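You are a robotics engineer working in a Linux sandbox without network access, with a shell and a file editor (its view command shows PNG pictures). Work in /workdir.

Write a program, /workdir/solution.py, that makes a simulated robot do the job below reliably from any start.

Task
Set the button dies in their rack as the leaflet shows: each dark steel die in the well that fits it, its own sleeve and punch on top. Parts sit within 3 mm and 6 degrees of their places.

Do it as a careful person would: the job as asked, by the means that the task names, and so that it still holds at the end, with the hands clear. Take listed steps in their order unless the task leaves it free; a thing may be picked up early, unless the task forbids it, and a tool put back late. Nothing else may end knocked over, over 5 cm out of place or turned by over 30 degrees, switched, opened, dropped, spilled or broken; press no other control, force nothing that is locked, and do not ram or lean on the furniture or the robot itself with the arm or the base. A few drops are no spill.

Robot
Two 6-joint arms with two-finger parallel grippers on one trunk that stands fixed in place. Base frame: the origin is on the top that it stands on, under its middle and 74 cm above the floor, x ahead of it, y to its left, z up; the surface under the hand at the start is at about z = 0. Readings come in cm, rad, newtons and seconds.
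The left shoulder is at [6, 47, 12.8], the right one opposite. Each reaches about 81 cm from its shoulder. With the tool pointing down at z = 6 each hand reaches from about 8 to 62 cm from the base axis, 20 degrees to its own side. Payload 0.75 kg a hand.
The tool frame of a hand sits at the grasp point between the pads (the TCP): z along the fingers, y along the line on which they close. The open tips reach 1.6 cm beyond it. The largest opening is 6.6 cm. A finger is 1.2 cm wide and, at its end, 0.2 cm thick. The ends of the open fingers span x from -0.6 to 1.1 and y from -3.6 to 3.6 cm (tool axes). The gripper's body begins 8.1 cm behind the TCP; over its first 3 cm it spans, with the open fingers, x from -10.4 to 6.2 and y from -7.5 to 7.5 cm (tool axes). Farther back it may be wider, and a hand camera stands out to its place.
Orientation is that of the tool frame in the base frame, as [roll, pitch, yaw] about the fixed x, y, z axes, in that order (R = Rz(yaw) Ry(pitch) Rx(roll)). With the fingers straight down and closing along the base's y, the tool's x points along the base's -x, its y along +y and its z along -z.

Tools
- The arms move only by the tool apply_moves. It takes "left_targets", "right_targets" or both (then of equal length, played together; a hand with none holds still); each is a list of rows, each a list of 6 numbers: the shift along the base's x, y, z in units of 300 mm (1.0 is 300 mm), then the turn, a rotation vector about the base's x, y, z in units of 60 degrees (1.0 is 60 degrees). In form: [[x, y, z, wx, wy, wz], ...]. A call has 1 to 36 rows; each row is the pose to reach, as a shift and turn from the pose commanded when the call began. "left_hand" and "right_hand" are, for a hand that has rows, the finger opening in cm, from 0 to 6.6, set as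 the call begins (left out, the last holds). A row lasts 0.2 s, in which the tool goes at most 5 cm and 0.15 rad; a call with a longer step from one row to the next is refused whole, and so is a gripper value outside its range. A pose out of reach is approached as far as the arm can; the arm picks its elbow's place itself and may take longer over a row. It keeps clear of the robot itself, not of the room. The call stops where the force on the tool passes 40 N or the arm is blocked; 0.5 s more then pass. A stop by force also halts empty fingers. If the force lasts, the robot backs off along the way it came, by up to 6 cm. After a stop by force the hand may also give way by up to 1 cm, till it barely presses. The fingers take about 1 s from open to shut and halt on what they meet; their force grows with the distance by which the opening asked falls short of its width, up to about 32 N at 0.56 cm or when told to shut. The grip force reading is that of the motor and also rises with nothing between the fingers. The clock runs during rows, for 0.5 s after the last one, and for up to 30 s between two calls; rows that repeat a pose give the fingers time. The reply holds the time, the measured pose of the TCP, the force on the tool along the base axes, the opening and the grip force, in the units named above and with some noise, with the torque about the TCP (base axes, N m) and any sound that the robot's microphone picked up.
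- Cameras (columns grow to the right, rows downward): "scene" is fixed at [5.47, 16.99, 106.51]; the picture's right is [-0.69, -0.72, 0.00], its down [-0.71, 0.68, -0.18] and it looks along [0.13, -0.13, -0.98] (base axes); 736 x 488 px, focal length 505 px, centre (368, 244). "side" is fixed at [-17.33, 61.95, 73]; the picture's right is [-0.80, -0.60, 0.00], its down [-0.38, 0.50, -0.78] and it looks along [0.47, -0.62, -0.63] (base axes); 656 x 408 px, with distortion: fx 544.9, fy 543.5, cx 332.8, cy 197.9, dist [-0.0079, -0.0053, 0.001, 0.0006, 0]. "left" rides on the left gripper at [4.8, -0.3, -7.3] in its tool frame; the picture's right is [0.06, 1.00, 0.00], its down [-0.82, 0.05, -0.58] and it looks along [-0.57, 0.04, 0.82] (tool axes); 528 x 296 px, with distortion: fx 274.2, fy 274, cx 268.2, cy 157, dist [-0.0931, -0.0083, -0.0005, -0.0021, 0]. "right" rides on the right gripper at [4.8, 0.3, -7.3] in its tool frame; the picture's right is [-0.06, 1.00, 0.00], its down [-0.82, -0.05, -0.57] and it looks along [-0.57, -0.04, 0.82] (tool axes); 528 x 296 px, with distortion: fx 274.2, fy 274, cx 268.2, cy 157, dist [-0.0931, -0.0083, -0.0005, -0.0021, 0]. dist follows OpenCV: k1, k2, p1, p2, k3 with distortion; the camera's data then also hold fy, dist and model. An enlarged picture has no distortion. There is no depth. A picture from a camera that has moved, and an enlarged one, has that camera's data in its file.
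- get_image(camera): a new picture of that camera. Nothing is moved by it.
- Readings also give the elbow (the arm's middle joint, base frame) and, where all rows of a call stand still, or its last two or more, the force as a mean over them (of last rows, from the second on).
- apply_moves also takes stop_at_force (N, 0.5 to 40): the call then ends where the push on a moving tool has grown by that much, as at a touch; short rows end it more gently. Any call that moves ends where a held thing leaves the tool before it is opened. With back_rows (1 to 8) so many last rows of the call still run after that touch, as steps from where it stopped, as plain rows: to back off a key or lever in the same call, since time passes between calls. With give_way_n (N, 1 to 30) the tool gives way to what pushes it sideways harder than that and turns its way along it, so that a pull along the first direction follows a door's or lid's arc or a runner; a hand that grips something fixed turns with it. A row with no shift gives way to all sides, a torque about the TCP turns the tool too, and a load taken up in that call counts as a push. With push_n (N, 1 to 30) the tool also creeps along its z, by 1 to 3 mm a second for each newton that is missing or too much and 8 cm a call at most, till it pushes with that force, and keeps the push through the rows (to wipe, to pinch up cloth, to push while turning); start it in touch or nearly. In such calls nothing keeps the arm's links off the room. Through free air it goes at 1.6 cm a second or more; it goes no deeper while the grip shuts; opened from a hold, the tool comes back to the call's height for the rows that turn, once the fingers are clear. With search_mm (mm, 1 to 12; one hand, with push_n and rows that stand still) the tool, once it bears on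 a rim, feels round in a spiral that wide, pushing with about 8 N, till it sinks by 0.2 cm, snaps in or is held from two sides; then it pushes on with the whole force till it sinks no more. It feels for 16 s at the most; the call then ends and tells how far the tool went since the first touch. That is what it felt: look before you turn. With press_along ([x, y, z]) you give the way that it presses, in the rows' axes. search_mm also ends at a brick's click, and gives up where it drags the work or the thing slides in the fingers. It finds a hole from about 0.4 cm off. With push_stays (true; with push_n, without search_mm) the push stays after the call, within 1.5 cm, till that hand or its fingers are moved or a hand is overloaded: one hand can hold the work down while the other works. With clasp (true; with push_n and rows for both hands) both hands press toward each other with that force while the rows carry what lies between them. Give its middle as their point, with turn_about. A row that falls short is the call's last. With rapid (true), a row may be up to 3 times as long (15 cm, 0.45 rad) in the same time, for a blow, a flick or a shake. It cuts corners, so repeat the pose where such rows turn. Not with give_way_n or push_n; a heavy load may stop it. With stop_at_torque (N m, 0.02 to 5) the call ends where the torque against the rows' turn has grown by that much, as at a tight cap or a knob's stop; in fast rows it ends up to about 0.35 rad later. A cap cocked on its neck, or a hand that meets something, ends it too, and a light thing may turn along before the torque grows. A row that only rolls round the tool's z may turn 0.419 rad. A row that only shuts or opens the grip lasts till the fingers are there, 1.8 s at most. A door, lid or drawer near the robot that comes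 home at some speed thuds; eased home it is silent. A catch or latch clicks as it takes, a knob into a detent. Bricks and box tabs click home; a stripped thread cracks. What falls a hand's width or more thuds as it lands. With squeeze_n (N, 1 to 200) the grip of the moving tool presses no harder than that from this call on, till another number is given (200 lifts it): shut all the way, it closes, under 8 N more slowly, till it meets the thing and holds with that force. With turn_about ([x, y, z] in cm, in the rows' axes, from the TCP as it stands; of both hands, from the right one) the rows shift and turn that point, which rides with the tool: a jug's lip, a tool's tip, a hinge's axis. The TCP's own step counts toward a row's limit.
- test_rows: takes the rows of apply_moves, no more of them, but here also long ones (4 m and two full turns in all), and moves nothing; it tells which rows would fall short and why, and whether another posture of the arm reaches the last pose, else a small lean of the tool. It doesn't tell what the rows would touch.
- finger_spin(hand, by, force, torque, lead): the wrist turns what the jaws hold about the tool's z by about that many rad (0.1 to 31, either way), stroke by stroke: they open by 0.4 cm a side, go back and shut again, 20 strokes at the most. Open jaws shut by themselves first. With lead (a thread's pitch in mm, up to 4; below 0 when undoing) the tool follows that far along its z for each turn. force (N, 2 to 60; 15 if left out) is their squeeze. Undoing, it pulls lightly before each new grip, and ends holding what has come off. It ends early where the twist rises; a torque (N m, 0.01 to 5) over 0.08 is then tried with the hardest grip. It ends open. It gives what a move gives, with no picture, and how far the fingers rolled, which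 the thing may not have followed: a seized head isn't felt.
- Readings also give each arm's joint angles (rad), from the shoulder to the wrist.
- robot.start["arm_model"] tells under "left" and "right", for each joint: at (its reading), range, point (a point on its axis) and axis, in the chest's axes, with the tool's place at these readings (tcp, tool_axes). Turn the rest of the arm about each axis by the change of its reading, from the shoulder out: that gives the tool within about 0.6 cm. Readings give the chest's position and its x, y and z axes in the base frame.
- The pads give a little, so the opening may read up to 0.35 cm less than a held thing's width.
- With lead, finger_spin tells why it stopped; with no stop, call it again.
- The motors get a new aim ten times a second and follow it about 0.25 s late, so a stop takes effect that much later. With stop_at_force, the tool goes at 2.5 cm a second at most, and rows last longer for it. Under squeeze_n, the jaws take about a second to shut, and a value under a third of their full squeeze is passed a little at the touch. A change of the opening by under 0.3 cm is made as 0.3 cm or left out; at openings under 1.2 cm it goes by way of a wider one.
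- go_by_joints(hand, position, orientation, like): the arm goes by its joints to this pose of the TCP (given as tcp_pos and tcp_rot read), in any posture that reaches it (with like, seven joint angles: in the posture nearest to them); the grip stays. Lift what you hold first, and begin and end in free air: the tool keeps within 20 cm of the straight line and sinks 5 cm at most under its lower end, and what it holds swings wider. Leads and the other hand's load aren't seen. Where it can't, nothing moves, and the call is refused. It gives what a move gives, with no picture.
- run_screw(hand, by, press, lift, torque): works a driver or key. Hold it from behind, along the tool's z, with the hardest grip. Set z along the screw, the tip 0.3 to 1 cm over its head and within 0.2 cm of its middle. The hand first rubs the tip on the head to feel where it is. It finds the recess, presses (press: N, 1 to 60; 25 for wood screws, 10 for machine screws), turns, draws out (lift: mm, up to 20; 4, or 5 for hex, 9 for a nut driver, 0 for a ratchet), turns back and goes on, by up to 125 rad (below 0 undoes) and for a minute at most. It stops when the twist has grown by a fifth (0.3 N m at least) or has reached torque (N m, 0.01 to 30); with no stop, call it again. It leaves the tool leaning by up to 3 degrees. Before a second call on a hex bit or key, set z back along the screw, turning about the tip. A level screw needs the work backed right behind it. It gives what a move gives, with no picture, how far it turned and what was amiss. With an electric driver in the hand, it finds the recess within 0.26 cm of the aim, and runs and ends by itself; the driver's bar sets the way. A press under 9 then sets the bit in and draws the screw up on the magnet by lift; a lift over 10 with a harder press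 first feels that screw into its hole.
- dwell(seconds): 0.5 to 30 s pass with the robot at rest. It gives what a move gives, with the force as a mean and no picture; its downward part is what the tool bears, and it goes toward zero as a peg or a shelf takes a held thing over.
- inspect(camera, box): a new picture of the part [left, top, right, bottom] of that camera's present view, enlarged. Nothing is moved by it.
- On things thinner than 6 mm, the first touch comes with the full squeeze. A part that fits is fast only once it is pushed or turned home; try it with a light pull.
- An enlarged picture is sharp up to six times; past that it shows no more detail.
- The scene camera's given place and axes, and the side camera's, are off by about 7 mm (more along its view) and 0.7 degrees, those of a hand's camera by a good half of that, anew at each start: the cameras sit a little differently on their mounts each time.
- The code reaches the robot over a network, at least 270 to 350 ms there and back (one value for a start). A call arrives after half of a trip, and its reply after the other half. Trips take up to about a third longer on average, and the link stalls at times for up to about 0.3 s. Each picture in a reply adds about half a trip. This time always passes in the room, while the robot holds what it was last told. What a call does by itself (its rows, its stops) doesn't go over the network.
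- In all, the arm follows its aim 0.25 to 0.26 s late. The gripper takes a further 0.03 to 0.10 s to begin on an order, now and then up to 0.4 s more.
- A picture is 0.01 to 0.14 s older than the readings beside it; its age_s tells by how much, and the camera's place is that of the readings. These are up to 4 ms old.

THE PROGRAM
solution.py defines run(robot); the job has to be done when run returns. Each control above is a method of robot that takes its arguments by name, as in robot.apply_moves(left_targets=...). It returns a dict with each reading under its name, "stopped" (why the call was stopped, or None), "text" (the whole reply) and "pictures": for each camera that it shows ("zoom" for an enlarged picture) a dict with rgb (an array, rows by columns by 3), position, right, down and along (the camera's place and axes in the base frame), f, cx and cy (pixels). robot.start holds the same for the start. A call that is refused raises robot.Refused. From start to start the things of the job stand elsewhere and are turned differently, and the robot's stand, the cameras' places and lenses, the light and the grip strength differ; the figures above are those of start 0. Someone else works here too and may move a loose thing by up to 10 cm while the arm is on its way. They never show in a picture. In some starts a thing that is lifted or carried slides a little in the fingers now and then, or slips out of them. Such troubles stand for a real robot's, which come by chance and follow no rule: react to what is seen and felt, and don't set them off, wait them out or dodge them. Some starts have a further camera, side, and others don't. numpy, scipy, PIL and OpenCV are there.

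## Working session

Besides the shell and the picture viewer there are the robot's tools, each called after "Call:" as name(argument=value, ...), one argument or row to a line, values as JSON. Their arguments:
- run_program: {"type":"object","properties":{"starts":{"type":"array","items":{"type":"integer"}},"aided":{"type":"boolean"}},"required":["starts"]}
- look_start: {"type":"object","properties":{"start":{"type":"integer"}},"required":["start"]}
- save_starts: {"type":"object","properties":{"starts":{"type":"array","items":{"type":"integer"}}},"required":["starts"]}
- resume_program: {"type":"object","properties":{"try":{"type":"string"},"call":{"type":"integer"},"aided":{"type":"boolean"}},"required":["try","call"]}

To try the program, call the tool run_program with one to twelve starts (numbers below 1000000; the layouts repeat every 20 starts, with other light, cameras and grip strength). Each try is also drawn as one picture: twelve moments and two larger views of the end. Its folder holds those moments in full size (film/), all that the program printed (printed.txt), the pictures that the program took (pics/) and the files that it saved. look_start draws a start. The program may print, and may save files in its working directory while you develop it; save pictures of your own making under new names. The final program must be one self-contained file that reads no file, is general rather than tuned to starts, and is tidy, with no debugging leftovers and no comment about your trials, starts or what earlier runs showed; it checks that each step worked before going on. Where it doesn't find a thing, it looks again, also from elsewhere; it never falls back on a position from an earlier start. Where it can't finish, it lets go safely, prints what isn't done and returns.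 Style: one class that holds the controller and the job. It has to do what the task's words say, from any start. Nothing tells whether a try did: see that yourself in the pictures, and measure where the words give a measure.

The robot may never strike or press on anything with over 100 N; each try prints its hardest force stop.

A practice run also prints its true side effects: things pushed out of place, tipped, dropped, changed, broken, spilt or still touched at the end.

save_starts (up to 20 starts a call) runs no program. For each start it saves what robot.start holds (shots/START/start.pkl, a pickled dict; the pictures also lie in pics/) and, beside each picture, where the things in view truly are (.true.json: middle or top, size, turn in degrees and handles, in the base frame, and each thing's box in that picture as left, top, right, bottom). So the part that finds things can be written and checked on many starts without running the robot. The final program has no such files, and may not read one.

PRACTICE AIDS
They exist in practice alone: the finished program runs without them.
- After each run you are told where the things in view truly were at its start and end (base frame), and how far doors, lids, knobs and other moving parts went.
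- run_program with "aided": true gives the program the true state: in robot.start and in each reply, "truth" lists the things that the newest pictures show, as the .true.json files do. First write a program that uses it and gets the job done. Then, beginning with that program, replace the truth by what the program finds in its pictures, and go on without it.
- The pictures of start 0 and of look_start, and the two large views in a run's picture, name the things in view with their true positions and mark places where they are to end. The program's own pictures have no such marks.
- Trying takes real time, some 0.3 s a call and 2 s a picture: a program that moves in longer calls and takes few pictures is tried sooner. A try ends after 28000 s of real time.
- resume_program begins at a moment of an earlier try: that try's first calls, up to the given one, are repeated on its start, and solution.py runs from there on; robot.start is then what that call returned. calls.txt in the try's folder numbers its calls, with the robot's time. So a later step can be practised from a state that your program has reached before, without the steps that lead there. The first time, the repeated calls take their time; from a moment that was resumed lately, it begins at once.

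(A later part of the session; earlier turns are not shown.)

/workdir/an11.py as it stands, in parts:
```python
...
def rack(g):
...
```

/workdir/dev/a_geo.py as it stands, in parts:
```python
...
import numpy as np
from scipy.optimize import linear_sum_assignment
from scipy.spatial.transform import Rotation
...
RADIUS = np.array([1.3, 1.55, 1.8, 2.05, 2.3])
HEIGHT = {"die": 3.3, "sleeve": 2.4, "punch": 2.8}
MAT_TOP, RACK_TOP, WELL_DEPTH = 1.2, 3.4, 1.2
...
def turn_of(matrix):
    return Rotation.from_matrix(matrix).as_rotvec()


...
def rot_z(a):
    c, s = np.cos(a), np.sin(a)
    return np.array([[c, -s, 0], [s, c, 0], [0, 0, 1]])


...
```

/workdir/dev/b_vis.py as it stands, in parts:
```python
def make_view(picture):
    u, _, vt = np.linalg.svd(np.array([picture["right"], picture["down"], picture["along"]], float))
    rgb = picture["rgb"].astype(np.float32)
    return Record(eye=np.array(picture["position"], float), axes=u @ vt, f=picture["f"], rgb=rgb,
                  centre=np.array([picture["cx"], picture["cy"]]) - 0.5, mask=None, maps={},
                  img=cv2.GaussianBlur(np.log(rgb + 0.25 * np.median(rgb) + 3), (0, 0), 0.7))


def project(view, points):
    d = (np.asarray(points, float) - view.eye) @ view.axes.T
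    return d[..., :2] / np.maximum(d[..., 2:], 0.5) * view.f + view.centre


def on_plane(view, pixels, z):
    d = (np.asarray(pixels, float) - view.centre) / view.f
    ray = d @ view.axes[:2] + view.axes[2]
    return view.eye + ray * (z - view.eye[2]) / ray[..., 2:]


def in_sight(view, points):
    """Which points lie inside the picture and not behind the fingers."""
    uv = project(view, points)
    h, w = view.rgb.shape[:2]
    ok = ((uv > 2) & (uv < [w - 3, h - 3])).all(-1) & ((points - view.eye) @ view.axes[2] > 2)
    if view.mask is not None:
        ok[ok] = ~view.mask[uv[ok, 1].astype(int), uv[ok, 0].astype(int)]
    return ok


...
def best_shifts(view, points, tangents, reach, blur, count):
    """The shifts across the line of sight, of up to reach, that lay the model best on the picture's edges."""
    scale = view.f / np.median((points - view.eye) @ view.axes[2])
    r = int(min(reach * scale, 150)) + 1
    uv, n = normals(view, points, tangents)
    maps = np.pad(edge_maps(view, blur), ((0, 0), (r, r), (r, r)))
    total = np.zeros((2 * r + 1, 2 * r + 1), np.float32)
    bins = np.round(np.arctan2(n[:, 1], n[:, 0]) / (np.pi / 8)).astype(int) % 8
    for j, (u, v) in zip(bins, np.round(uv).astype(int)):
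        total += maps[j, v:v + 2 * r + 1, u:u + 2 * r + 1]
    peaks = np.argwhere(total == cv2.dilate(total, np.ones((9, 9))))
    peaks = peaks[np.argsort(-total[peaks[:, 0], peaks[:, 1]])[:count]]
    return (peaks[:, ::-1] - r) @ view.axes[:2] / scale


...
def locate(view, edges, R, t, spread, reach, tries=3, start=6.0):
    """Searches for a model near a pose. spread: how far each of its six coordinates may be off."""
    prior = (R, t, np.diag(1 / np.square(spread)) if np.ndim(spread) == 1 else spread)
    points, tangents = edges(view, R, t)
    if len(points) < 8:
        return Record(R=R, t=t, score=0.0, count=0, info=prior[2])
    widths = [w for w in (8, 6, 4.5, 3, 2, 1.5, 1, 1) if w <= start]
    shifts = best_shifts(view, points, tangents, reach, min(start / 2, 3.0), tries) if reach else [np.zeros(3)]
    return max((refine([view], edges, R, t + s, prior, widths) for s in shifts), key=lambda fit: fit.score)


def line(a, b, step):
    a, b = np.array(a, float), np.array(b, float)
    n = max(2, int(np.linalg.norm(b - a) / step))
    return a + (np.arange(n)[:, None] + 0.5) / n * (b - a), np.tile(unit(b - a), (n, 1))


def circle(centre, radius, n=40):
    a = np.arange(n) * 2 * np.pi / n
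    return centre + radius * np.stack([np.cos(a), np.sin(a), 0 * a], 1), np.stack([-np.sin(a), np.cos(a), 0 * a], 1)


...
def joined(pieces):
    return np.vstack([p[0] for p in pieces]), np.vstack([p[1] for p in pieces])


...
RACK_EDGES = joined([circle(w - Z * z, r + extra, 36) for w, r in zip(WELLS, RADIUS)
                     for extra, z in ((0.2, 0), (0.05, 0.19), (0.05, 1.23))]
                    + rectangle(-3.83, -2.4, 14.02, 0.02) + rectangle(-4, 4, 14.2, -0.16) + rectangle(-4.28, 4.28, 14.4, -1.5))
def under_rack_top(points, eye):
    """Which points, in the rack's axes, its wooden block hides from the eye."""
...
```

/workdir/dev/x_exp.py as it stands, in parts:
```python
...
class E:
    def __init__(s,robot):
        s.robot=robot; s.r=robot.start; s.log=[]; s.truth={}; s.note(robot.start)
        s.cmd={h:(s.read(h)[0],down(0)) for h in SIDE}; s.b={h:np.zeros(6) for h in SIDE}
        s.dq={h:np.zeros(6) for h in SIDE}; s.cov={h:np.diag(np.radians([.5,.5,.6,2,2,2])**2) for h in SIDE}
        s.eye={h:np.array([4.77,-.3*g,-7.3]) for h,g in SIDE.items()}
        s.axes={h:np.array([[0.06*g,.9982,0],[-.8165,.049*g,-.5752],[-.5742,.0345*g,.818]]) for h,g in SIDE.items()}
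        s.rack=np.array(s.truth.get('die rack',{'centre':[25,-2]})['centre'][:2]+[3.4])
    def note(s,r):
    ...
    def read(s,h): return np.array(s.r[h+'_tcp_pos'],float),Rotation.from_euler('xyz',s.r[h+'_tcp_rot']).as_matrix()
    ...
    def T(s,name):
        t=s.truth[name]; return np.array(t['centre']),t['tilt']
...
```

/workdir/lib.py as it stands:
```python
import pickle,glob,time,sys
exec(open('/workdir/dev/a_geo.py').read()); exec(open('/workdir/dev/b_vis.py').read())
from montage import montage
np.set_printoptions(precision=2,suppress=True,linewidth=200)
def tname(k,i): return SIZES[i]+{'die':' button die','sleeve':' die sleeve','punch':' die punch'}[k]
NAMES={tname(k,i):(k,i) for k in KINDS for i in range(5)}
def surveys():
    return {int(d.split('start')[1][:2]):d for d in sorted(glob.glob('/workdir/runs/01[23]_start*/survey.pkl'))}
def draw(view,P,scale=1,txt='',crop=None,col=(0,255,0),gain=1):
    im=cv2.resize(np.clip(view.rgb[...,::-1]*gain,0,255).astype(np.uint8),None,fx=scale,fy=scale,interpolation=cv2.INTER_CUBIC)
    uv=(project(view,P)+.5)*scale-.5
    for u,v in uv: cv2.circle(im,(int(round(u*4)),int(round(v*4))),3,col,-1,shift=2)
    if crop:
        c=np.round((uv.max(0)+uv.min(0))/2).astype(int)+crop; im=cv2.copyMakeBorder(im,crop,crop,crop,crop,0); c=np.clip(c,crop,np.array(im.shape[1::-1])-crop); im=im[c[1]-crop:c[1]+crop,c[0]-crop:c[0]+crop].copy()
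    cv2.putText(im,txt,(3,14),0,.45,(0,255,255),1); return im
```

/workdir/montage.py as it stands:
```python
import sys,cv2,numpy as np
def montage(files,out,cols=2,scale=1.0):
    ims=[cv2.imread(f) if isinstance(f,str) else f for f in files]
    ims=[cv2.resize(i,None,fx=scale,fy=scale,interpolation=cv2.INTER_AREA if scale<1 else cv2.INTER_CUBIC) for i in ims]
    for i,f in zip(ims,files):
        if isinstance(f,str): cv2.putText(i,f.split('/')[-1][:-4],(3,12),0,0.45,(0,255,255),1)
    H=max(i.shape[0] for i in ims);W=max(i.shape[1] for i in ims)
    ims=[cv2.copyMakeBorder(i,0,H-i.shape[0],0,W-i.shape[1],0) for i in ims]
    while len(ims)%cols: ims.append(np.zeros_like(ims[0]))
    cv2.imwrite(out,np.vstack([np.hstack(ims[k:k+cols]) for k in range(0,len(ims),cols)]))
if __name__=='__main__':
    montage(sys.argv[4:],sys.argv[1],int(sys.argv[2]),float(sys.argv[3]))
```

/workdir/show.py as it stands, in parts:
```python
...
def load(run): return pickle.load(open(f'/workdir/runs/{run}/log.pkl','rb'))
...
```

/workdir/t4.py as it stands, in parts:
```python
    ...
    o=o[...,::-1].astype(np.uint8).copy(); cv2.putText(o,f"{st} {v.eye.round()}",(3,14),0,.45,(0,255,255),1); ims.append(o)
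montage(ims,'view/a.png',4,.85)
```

```bash
cd /workdir && cat > dev/c_parts.py <<'E'


# The shapes, with radii given as insets from the size's RADIUS and heights over the foot.
RIMS = {"die": [(0.105, 0), (0.01, 0.1), (0.01, 2.33), (0.065, 2.4), (0.505, 2.4), (0.505, 3.19), (0.605, 3.3)],
        "sleeve": [(0.065, 0), (0.012, 0.07), (0.025, 1.2), (0.012, 2.33), (0.065, 2.4),
                   (0.355, 0), (0.475, 0.125), (0.475, 2.275), (0.355, 2.4)],
        "punch": [(0.61, 0), (0.505, 0.1), (0.205, 1.35), (0.35, 2.8)]}
WALLS = {"die": [(0.01, 0.1, 2.33), (0.505, 2.4, 3.19)], "sleeve": [(0.012, 0.07, 2.33)],
         "punch": [(0.505, 0.1, 1.35), (0.205, 1.35, 2.6)]}
SOLIDS = {"die": [(0.03, 9, 0.11, 2.32), (0.12, 9, 0.01, 2.39), (0.525, 9, 2.39, 3.18), (0.62, 9, 3.1, 3.29)],
          "sleeve": [(0.04, 0.46, 0.125, 2.275), (0.08, 0.34, 0.01, 2.39)],
          "punch": [(0.62, 9, 0.01, 0.2), (0.525, 9, 0.11, 1.4), (0.225, 9, 1.36, 2.55), (0.37, 9, 2.5, 2.79)]}


def part_hides(part, points, eye, grow=0.0):
    """Which points, in the part's axes about its middle, it hides from the eye."""
    hidden = np.zeros(len(points), bool)
    ray, r = eye - points, RADIUS[part.size]
    rise = np.where(np.abs(ray[:, 2]) < 1e-6, 1e-6, ray[:, 2])
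    closest = -(points[:, :2] * ray[:, :2]).sum(1) / np.maximum((ray[:, :2] ** 2).sum(1), 1e-9)
    for outer, inner, low, high in SOLIDS[part.kind]:
        a, b = np.sort(np.clip((np.array([[low - grow], [high + grow]]) - HEIGHT[part.kind] / 2 - points[:, 2]) / rise, 0, 1), 0)
        first, last, least = (np.linalg.norm(points[:, :2] + ray[:, :2] * s[:, None], axis=1) for s in (a, b, np.clip(closest, a, b)))
        hidden |= (b > a) & (least < r - outer + grow) & (np.maximum(first, last) > r - inner - grow)
    return hidden


def part_outline(part, eye):
    """The rims and the sides of a part, in its axes about its middle, as seen from the eye."""
    r, half = RADIUS[part.size], HEIGHT[part.kind] / 2
    pieces = [circle(Z * (z - half), r - inset, int(16 * (r + 1 - inset))) for inset, z in RIMS[part.kind]]
    for inset, low, high in WALLS[part.kind]:
        for s in (-1, 1):
            a = np.arctan2(eye[1], eye[0]) + s * np.arccos(min((r - inset) / max(np.hypot(*eye[:2]), 1e-6), 1))
            side = (r - inset) * np.array([np.cos(a), np.sin(a), 0])
            pieces.append(line(side + Z * (low - half), side + Z * (high - half), 0.2))
    points, tangents = joined(pieces)
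    seen = ~part_hides(part, points, eye)
    return points[seen], tangents[seen]


def unhidden(view, points, tangents, others):
    """Leaves out the edges that lie off the picture or behind other parts."""
    seen = in_sight(view, points)
    for other in others:
        seen &= ~part_hides(other, (points - other.t) @ other.R, (view.eye - other.t) @ other.R, 0.1)
    return points[seen], tangents[seen]


def part_edges(part, others=()):
    def edges(view, R, t):
        points, tangents = part_outline(part, (view.eye - t) @ R)
        return unhidden(view, points @ R.T + t, tangents @ R.T, others)
    return edges


def rack_edges(others=()):
    def edges(view, R, t):
        points, tangents = RACK_EDGES
        seen = ~under_rack_top(points, (view.eye - t) @ R)
        return unhidden(view, points[seen] @ R.T + t, tangents[seen] @ R.T, others)
    return edges


def tilt_of(R):
    return np.arccos(np.clip(R[2, 2], -1, 1))


def drop_to_rest(part, R):
    """How far the part's middle is over its lowest point."""
    return max((RADIUS[part.size] - inset) * np.sin(tilt_of(R)) - (z - HEIGHT[part.kind] / 2) * R[2, 2] for inset, z in RIMS[part.kind])
E
cat > dev/d_survey.py <<'E'


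# The top view: a grid in the rack's axes.
CELL = 0.2
GRID_X, GRID_Y = np.arange(-36, 36, CELL), np.arange(-68, 68, CELL)


def disc(across):
    return cv2.getStructuringElement(cv2.MORPH_ELLIPSE, (int(across / CELL) | 1,) * 2)


def grid_points(rack, z):
    x, y = np.meshgrid(GRID_X, GRID_Y, indexing="ij")
    return np.stack([x, y, 0 * x + z - rack.t[2]], -1) @ rack.R.T + rack.t


def cell_of(rack, points):
    local = (np.asarray(points) - rack.t) @ rack.R
    return tuple(np.clip(np.round((local[..., k] - g[0]) / CELL).astype(int), 0, len(g) - 1) for k, g in enumerate((GRID_X, GRID_Y)))


def top_view(view, points):
    """The picture's log colours at the points, and where it has them."""
    uv = project(view, points).astype(np.float32)
    rgb = cv2.remap(cv2.GaussianBlur(view.rgb, (0, 0), 1.0), uv, None, cv2.INTER_LINEAR, borderMode=cv2.BORDER_REPLICATE)
    return np.log(rgb + 8), ((uv > 0) & (uv < view.rgb.shape[1::-1])).all(-1)


def hue(logs):
    return np.stack([logs[..., 0] - logs[..., 1], logs[..., 1] - logs[..., 2]], -1)


def patches(mask):
    """The connected patches of a mask, the largest first."""
    n, labels, stats, _ = cv2.connectedComponentsWithStats(mask.astype(np.uint8))
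    return [labels == k for k in sorted(range(1, n), key=lambda k: -stats[k, cv2.CC_STAT_AREA])[:12]]


def opened(mask, across):
    return cv2.morphologyEx(mask.astype(np.uint8), cv2.MORPH_OPEN, disc(across)) > 0


def closed(mask, across):
    return cv2.morphologyEx(mask.astype(np.uint8), cv2.MORPH_CLOSE, disc(across)) > 0


def grown(mask, by):
    return cv2.dilate(mask.astype(np.uint8), disc(2 * by)) > 0


def corners_of(patch):
    """The four corners of a patch, in the rack's axes."""
    hull = cv2.convexHull(np.argwhere(patch).astype(np.float32))
    return cv2.approxPolyN(hull, 4).reshape(-1, 2) * CELL + [GRID_X[0], GRID_Y[0]]


def find_rack(view):
    """Searches the table for the rack, turned any way."""
    small = shrunk(view, 2.5 * view.eye[2] / view.f)
    middle, edges, guesses = np.array([32, 0, RACK_TOP]), rack_edges(), []
    for yaw in np.arange(48) * np.pi / 24:
        points, tangents = edges(small, rot_z(yaw), middle)
        shifts, scores = best_shifts(small, points[::3], tangents[::3], 24, 1.0, 1)
        guesses.append((scores[0], yaw, on_plane(view, project(view, middle + shifts[0]), RACK_TOP)))
    fits = [locate(cut(view, t, 20), edges, rot_z(yaw), t, [1, 1, 1, 0.012, 0.012, 0.08], 1.5, 2, 4.5)
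            for _, yaw, t in sorted(guesses, key=lambda g: -g[0])[:8]]
    return max(fits, key=lambda fit: fit.score)


def map_table(view, rack):
    """Tells the mat, the leaflet and the other large things from the table by their colours."""
    x, y = np.meshgrid(GRID_X, GRID_Y, indexing="ij")
    on_rack = (np.abs(x) < 4.8) & (np.abs(y) < 15)
    colours = hue(top_view(view, grid_points(rack, MAT_TOP))[0])
    mat_colour = np.median(colours[grown(on_rack, 5) & ~grown(on_rack, 2)], 0)
    mat = patches(opened(np.linalg.norm(colours - mat_colour, axis=2) < 0.25, 1.0))[0]
    box = cv2.boxPoints(cv2.minAreaRect(np.argwhere(opened(closed(mat, 3), 4))[:, ::-1].astype(np.float32)))
    mat = cv2.fillConvexPoly(np.zeros(mat.shape, np.uint8), np.round(box).astype(np.int32), 1) > 0
    logs, shown = top_view(view, grid_points(rack, 0))
    table = np.median(logs[grown(mat, 8) & ~grown(mat, 2) & shown], 0)
    tint, light = hue(logs) - hue(table), (logs - table).mean(2)
    paper = opened(closed((tint[..., 1] < -0.1) & (np.abs(tint[..., 0] + 0.08) < 0.15) & (light > -0.45) & ~mat & shown, 1.0), 1.0)
    other = opened(closed((np.linalg.norm(tint, axis=2) > 0.22) & ~grown(mat, 1.0) & shown, 1.0), 6)
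    leaflet = opened(closed(paper, 2), 2)
    leaflet = patches(leaflet)[0] if leaflet.any() else leaflet
    foot = None
    if leaflet.sum() * CELL ** 2 > 60:
        corners = corners_of(leaflet)
        k = np.argmin(np.linalg.norm(corners + np.roll(corners, 1, 0), axis=1))
        foot = np.c_[corners[[k - 1, k]], [-RACK_TOP] * 2] @ rack.R.T + rack.t
        cover = np.round((corners - [GRID_X[0], GRID_Y[0]]) / CELL).astype(np.int32)[:, ::-1]
        leaflet = cv2.fillConvexPoly(np.zeros(mat.shape, np.uint8), cover, 1) > 0
    return Record(frame=Record(R=rack.R, t=rack.t), mat=mat, leaflet=leaflet, foot=foot, clutter=other & ~grown(leaflet, 1))


def find_spots(view, table):
    """Places where something small stands out from what lies along and across the mat, the plainest first."""
    points = grid_points(table.frame, 2.5)
    logs, shown = top_view(view, points)
    features = np.dstack([hue(logs) * 2, logs.mean(2)])[::2, ::2]
    odd = np.minimum(*(np.linalg.norm(features - median_filter(features, size, mode="nearest"), axis=2) for size in ((31, 1, 1), (1, 31, 1))))
    usable = (grown(table.mat, 14) & shown & ~table.leaflet & ~table.clutter)[::2, ::2]
    odd = cv2.GaussianBlur((np.minimum(odd, 0.6) * usable).astype(np.float32), (0, 0), 2.6)
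    peaks = np.argwhere((odd == cv2.dilate(odd, disc(2.4))) & (odd > 0.07))
    return [points[2 * i, 2 * j] for i, j in sorted(peaks, key=lambda p: -odd[p[0], p[1]])]
E
python3 - <<'E'
import re
s=open('/workdir/dev/a_geo.py').read()
s=s.replace("from scipy.optimize","from scipy.ndimage import median_filter\nfrom scipy.optimize"); open('/workdir/dev/a_geo.py','w').write(s)
s=open('/workdir/dev/b_vis.py').read()
s=s.replace('''def in_sight(view''','''def cut(view, point, size):
    """The part of a view that lies within size of a point."""
    r = size * view.f / max((point - view.eye) @ view.axes[2], 1)
    limit = np.array(view.rgb.shape[1::-1])
    (u0, v0), (u1, v1) = np.clip(project(view, point) + [[-r], [r]], [[0], [8]], [limit - 8, limit]).astype(int)
    window = np.s_[v0:v1, u0:u1]
    return Record(**{**vars(view), "rgb": view.rgb[window], "img": view.img[window], "centre": view.centre - [u0, v0],
                     "mask": None if view.mask is None else view.mask[window], "maps": {}})


def shrunk(view, by):
    rgb, img = (cv2.resize(a, None, fx=by, fy=by, interpolation=cv2.INTER_AREA) for a in (view.rgb, view.img))
    mask = None if view.mask is None else cv2.resize(view.mask.astype(np.uint8), rgb.shape[1::-1]) > 0
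    return Record(eye=view.eye, axes=view.axes, f=view.f * by, rgb=rgb, img=img, centre=(view.centre + 0.5) * by - 0.5, mask=mask, maps={})


def in_sight(view''')
s=s.replace('''    return (peaks[:, ::-1] - r) @ view.axes[:2] / scale''','''    return (peaks[:, ::-1] - r) @ view.axes[:2] / scale, total[peaks[:, 0], peaks[:, 1]] / len(points)''')
s=s.replace("min(start / 2, 3.0), tries) if reach","min(start / 2, 3.0), tries)[0] if reach")
open('/workdir/dev/b_vis.py','w').write(s)
s=open('/workdir/lib.py').read()
s=s.replace("exec(open('/workdir/dev/a_geo.py').read()); exec(open('/workdir/dev/b_vis.py').read())","for _f in sorted(glob.glob('/workdir/dev/[a-w]_*.py')): exec(compile(open(_f).read(),_f,'exec'))")
s+='''
def mosaic(T):
    return make_view({**T[0],'rgb':np.hstack([np.vstack([T[0]['rgb'],T[1]['rgb']]),np.vstack([T[2]['rgb'],T[3]['rgb']])])})
'''
open('/workdir/lib.py','w').write(s)
E
cat > t5.py <<'E'
from lib import *
ims=[]; out={}
for st,d in surveys().items():
    D=pickle.load(open(d,'rb')); v=mosaic(D['tiles']); t0=time.time(); f=find_rack(v); t1=time.time()
    z=make_view(D['zooms']['die rack']); z.eye=v.eye; f2=locate(z,rack_edges(),f.R,f.t,[1,1,2,.012,.012,.03],0,1,3)
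    c=np.array(D['truth']['die rack']['centre'])+Z*1.1
    # anchor the camera on the rack
    v.eye=v.eye+Z*(RACK_TOP-f2.t[2]); rack=Record(R=rot_z(np.arctan2(f2.R[1,0],f2.R[0,0])),t=np.r_[f2.t[:2],RACK_TOP])
    tb=map_table(v,rack); t2=time.time(); sp=find_spots(v,tb); t3=time.time()
    P=np.array([(np.array(D['truth'][n]['centre'])-c)@rack.R.T+rack.t for n in NAMES]); dd=np.linalg.norm(P[:,None,:2]-np.array(sp)[None,:,:2],axis=2)
    print(st,'%.2f %.2f'%(f.score,f2.score),f2.t-c,f.t[2]-f2.t[2]>0,np.degrees(turn_of(f2.R)),'n',len(sp),'worst %.1f rank %d'%(dd.min(1).max(),dd.argmin(1).max()),'t %.1f %.1f %.1f'%(t1-t0,t2-t1,t3-t2),None if tb.foot is None else (tb.foot-rack.t)[:,:2].ravel().round(1))
    im=(np.exp(top_view(v,grid_points(rack,0))[0])-8)[...,::-1].clip(0,255).astype(np.uint8).copy()
    for m,col in((tb.mat,(0,255,0)),(tb.leaflet,(255,0,0)),(tb.clutter,(0,0,255))): cv2.drawContours(im,cv2.findContours(m.astype(np.uint8),cv2.RETR_LIST,cv2.CHAIN_APPROX_NONE)[0],-1,col,2)
    for p in sp: i,j=cell_of(rack,on_plane(v,project(v,p),0)); cv2.circle(im,(int(j),int(i)),3,(255,255,0),-1)
    im=im[::-1,::-1].copy(); cv2.putText(im,str(st),(3,24),0,.8,(0,255,255),2); ims.append(im)
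montage(ims,'view/a.png',4,.6)
E
python3 t5.py
```

```text
20 0.80 0.85 [-0.58 -1.25  0.51] False [-0.51  0.38 -0.62] n 27 worst 1.8 rank 16 t 0.7 0.2 0.2 [ 12.6  20.7  16.7 -21.2]
21 0.72 0.83 [ 0.21 -0.04 -0.16] False [-0.43  0.64 -0.13] n 26 worst 1.9 rank 17 t 0.7 0.1 0.2 [ 16.4  17.5  17.2 -24.7]
22 0.67 0.64 [-2.03 -1.85  2.47] False [-0.32 -0.28 -0.21] n 25 worst 1.0 rank 16 t 0.6 0.1 0.2 [ 17.7  18.8  17.2 -23.3]
23 0.74 0.85 [-0.79 -0.39 -0.97] False [-0.65  0.62 -0.62] n 30 worst 2.1 rank 16 t 0.8 0.1 0.2 [ 17.1  21.3  14.5 -20.4]
24 0.74 0.86 [-1.16 -1.17  0.06] False [-0.77  0.79 -0.75] n 30 worst 2.4 rank 23 t 0.7 0.1 0.2 [  9.4  17.9  17.7 -23.4]
25 0.68 0.72 [-1.52  1.04  0.5 ] True [ 1.56  0.6  -0.54] n 26 worst 2.3 rank 17 t 0.7 0.2 0.2 [ 16.3  15.6  16.2 -26.6]
26 0.72 0.82 [-0.04  2.35  0.44] False [ 1.1  -0.96 -0.49] n 28 worst 6.8 rank 22 t 0.8 0.1 0.2 [ 16.7  21.4  13.1 -12.2]
28 0.72 0.80 [-1.3  -0.33 -1.24] False [-0.21  1.14  0.4 ] n 27 worst 6.2 rank 15 t 0.5 0.1 0.2 [ 15.2  13.4  12.3 -28.3]
29 0.73 0.83 [ 0.19  1.11 -1.16] True [-0.17  0.41  1.16] n 27 worst 1.6 rank 16 t 0.7 0.1 0.2 [ 14.8  17.5  18.5 -24.5]Traceback (most recent call last):
  File "/workdir/t5.py", line 5, in <module>
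    z=make_view(D['zooms']['die rack']); z.eye=v.eye; f2=locate(z,rack_edges(),f.R,f.t,[1,1,2,.012,.012,.03],0,1,3)
                ~~~~~~~~~~^^^^^^^^^^^^
KeyError: 'die rack'
```

View /workdir/view/a.png

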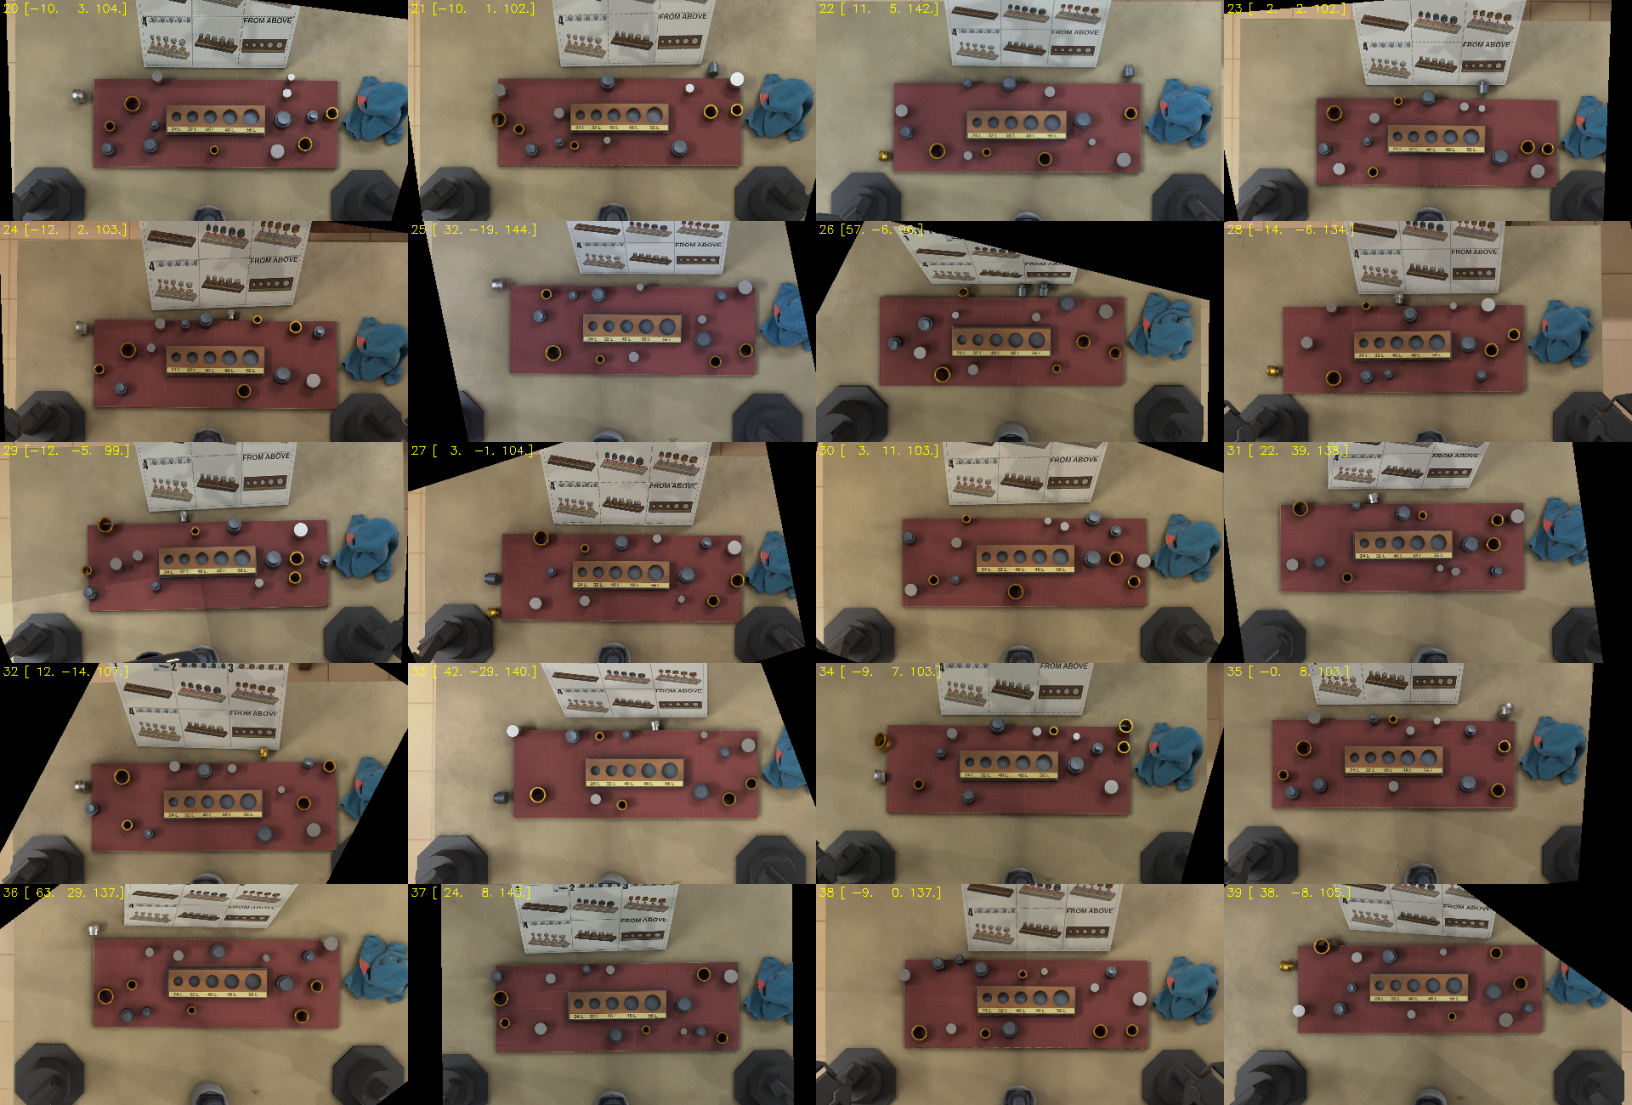

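```bash
cd /workdir && python3 - <<'E'
s=open('t5.py').read()
s=s.replace("z=make_view(D['zooms']['die rack']); z.eye=v.eye; f2=locate(z,","z=cut(v,f.t,20); f2=locate(z,")
s=s.replace("c=np.array(D['truth']['die rack']['centre'])+Z*1.1","c=rack_truth(D['truth'])")
open('t5.py','w').write(s)
open('lib.py','a').write('''
def rack_truth(T):
    if 'die rack' in T: return np.array(T['die rack']['centre'])+Z*1.1
    return np.r_[np.round(np.array(T['small t-shirt']['centre'][:2])+[-3.8,48]),3.4]
''')
E
python3 t5.py
```

```text
20 0.80 0.80 [-0.54 -1.26  0.39] False [-0.63  0.47 -0.66] n 27 worst 1.8 rank 16 t 0.7 0.1 0.2 [ 12.4  20.7  16.7 -21.2]
21 0.72 0.72 [ 0.21 -0.05 -0.18] False [-0.39  0.85 -0.14] n 26 worst 1.9 rank 16 t 0.7 0.1 0.2 [ 16.4  17.5  17.2 -24.7]
22 0.67 0.68 [-1.98 -1.87  2.  ] False [-0.49  0.06 -0.28] n 26 worst 0.7 rank 16 t 0.6 0.1 0.2 [ 17.7  18.9  17.2 -23.4]
23 0.74 0.74 [-0.78 -0.4  -1.1 ] True [-0.72  0.47 -0.58] n 30 worst 2.1 rank 17 t 0.7 0.1 0.2 [ 17.1  21.3  14.5 -20.4]
24 0.74 0.74 [-1.18 -1.17  0.06] False [-0.68  0.69 -0.7 ] n 30 worst 2.4 rank 23 t 0.6 0.1 0.2 [  9.4  17.9  17.7 -23.4]
25 0.68 0.69 [-1.51  1.01  0.57] True [ 1.06  0.57 -0.59] n 26 worst 2.3 rank 16 t 0.6 0.1 0.2 [ 16.3  15.7  16.2 -26.5]
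26 0.72 0.72 [-0.1   2.38  0.21] True [ 1.24 -0.76 -0.53] n 28 worst 6.8 rank 22 t 0.7 0.1 0.2 [ 16.7  21.4  13.1 -12.3]
28 0.72 0.72 [-1.24 -0.32 -1.49] True [-0.25  1.06  0.38] n 26 worst 6.2 rank 15 t 0.6 0.1 0.2 [ 15.1  13.3  12.6 -28.3]
29 0.73 0.72 [ 0.18  1.11 -1.15] True [-0.27  0.81  1.08] n 26 worst 1.6 rank 16 t 0.7 0.1 0.2 [ 14.8  17.5  18.5 -24.4]
27 0.72 0.72 [ 1.14 -0.57 -1.36] True [-0.68  0.21 -0.57] n 30 worst 2.0 rank 16 t 0.7 0.1 0.2 [ 16.2  20.5  15.8 -21.8]
30 0.70 0.70 [0.4  0.66 0.02] True [-0.39  0.49 -0.04] n 26 worst 0.9 rank 16 t 0.7 0.1 0.2 [ 17.   22.5  17.8 -19.9]
31 0.73 0.73 [-0.19 -0.62 -0.96] True [-0.84  0.64  0.35] n 25 worst 5.1 rank 23 t 0.7 0.1 0.2 [ 10.7  21.9  17.7 -20.6]
32 0.66 0.66 [-1.5  -0.71  0.2 ] True [0.91 0.4  0.48] n 29 worst 1.6 rank 16 t 0.7 0.1 0.2 [ 17.6  23.   16.4 -19.4]
33 0.68 0.69 [-2.1   0.32 -0.55] True [ 1.65 -1.33 -0.23] n 24 worst 1.4 rank 20 t 0.5 0.1 0.2 [ 16.6  21.3  12.1 -21.1]
34 0.71 0.71 [-0.38  0.41  0.17] False [-0.1   0.86 -0.49] n 26 worst 2.1 rank 16 t 0.6 0.1 0.2 [ 10.2  19.4  16.4 -22.2]
35 0.77 0.77 [1.17 2.13 0.03] False [ 0.18  0.41 -0.1 ] n 28 worst 2.1 rank 16 t 0.7 0.1 0.2 [ 17.7  23.2  18.  -19.1]
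36 0.77 0.77 [ 1.18 -1.5   0.45] True [-1.14 -0.64 -0.17] n 24 worst 2.3 rank 16 t 0.7 0.1 0.2 [ 16.6  27.   15.8 -15.4]
37 0.75 0.75 [-0.61  0.49 -0.61] True [-0.59 -0.39  0.68] n 26 worst 0.5 rank 16 t 0.7 0.1 0.2 [ 15.5  27.5  17.  -14.7]
38 0.71 0.70 [ 0.65  0.29 -0.15] False [-0.52  0.33 -0.51] n 26 worst 1.7 rank 16 t 0.6 0.1 0.2 [ 15.5  17.2  15.5 -25.1]
39 0.64 0.64 [-0.33 -0.39  0.03] True [1.33 0.67 0.01] n 26 worst 1.2 rank 16 t 0.7 0.1 0.2 [ 17.2  21.1  13.7 -34.1]
```

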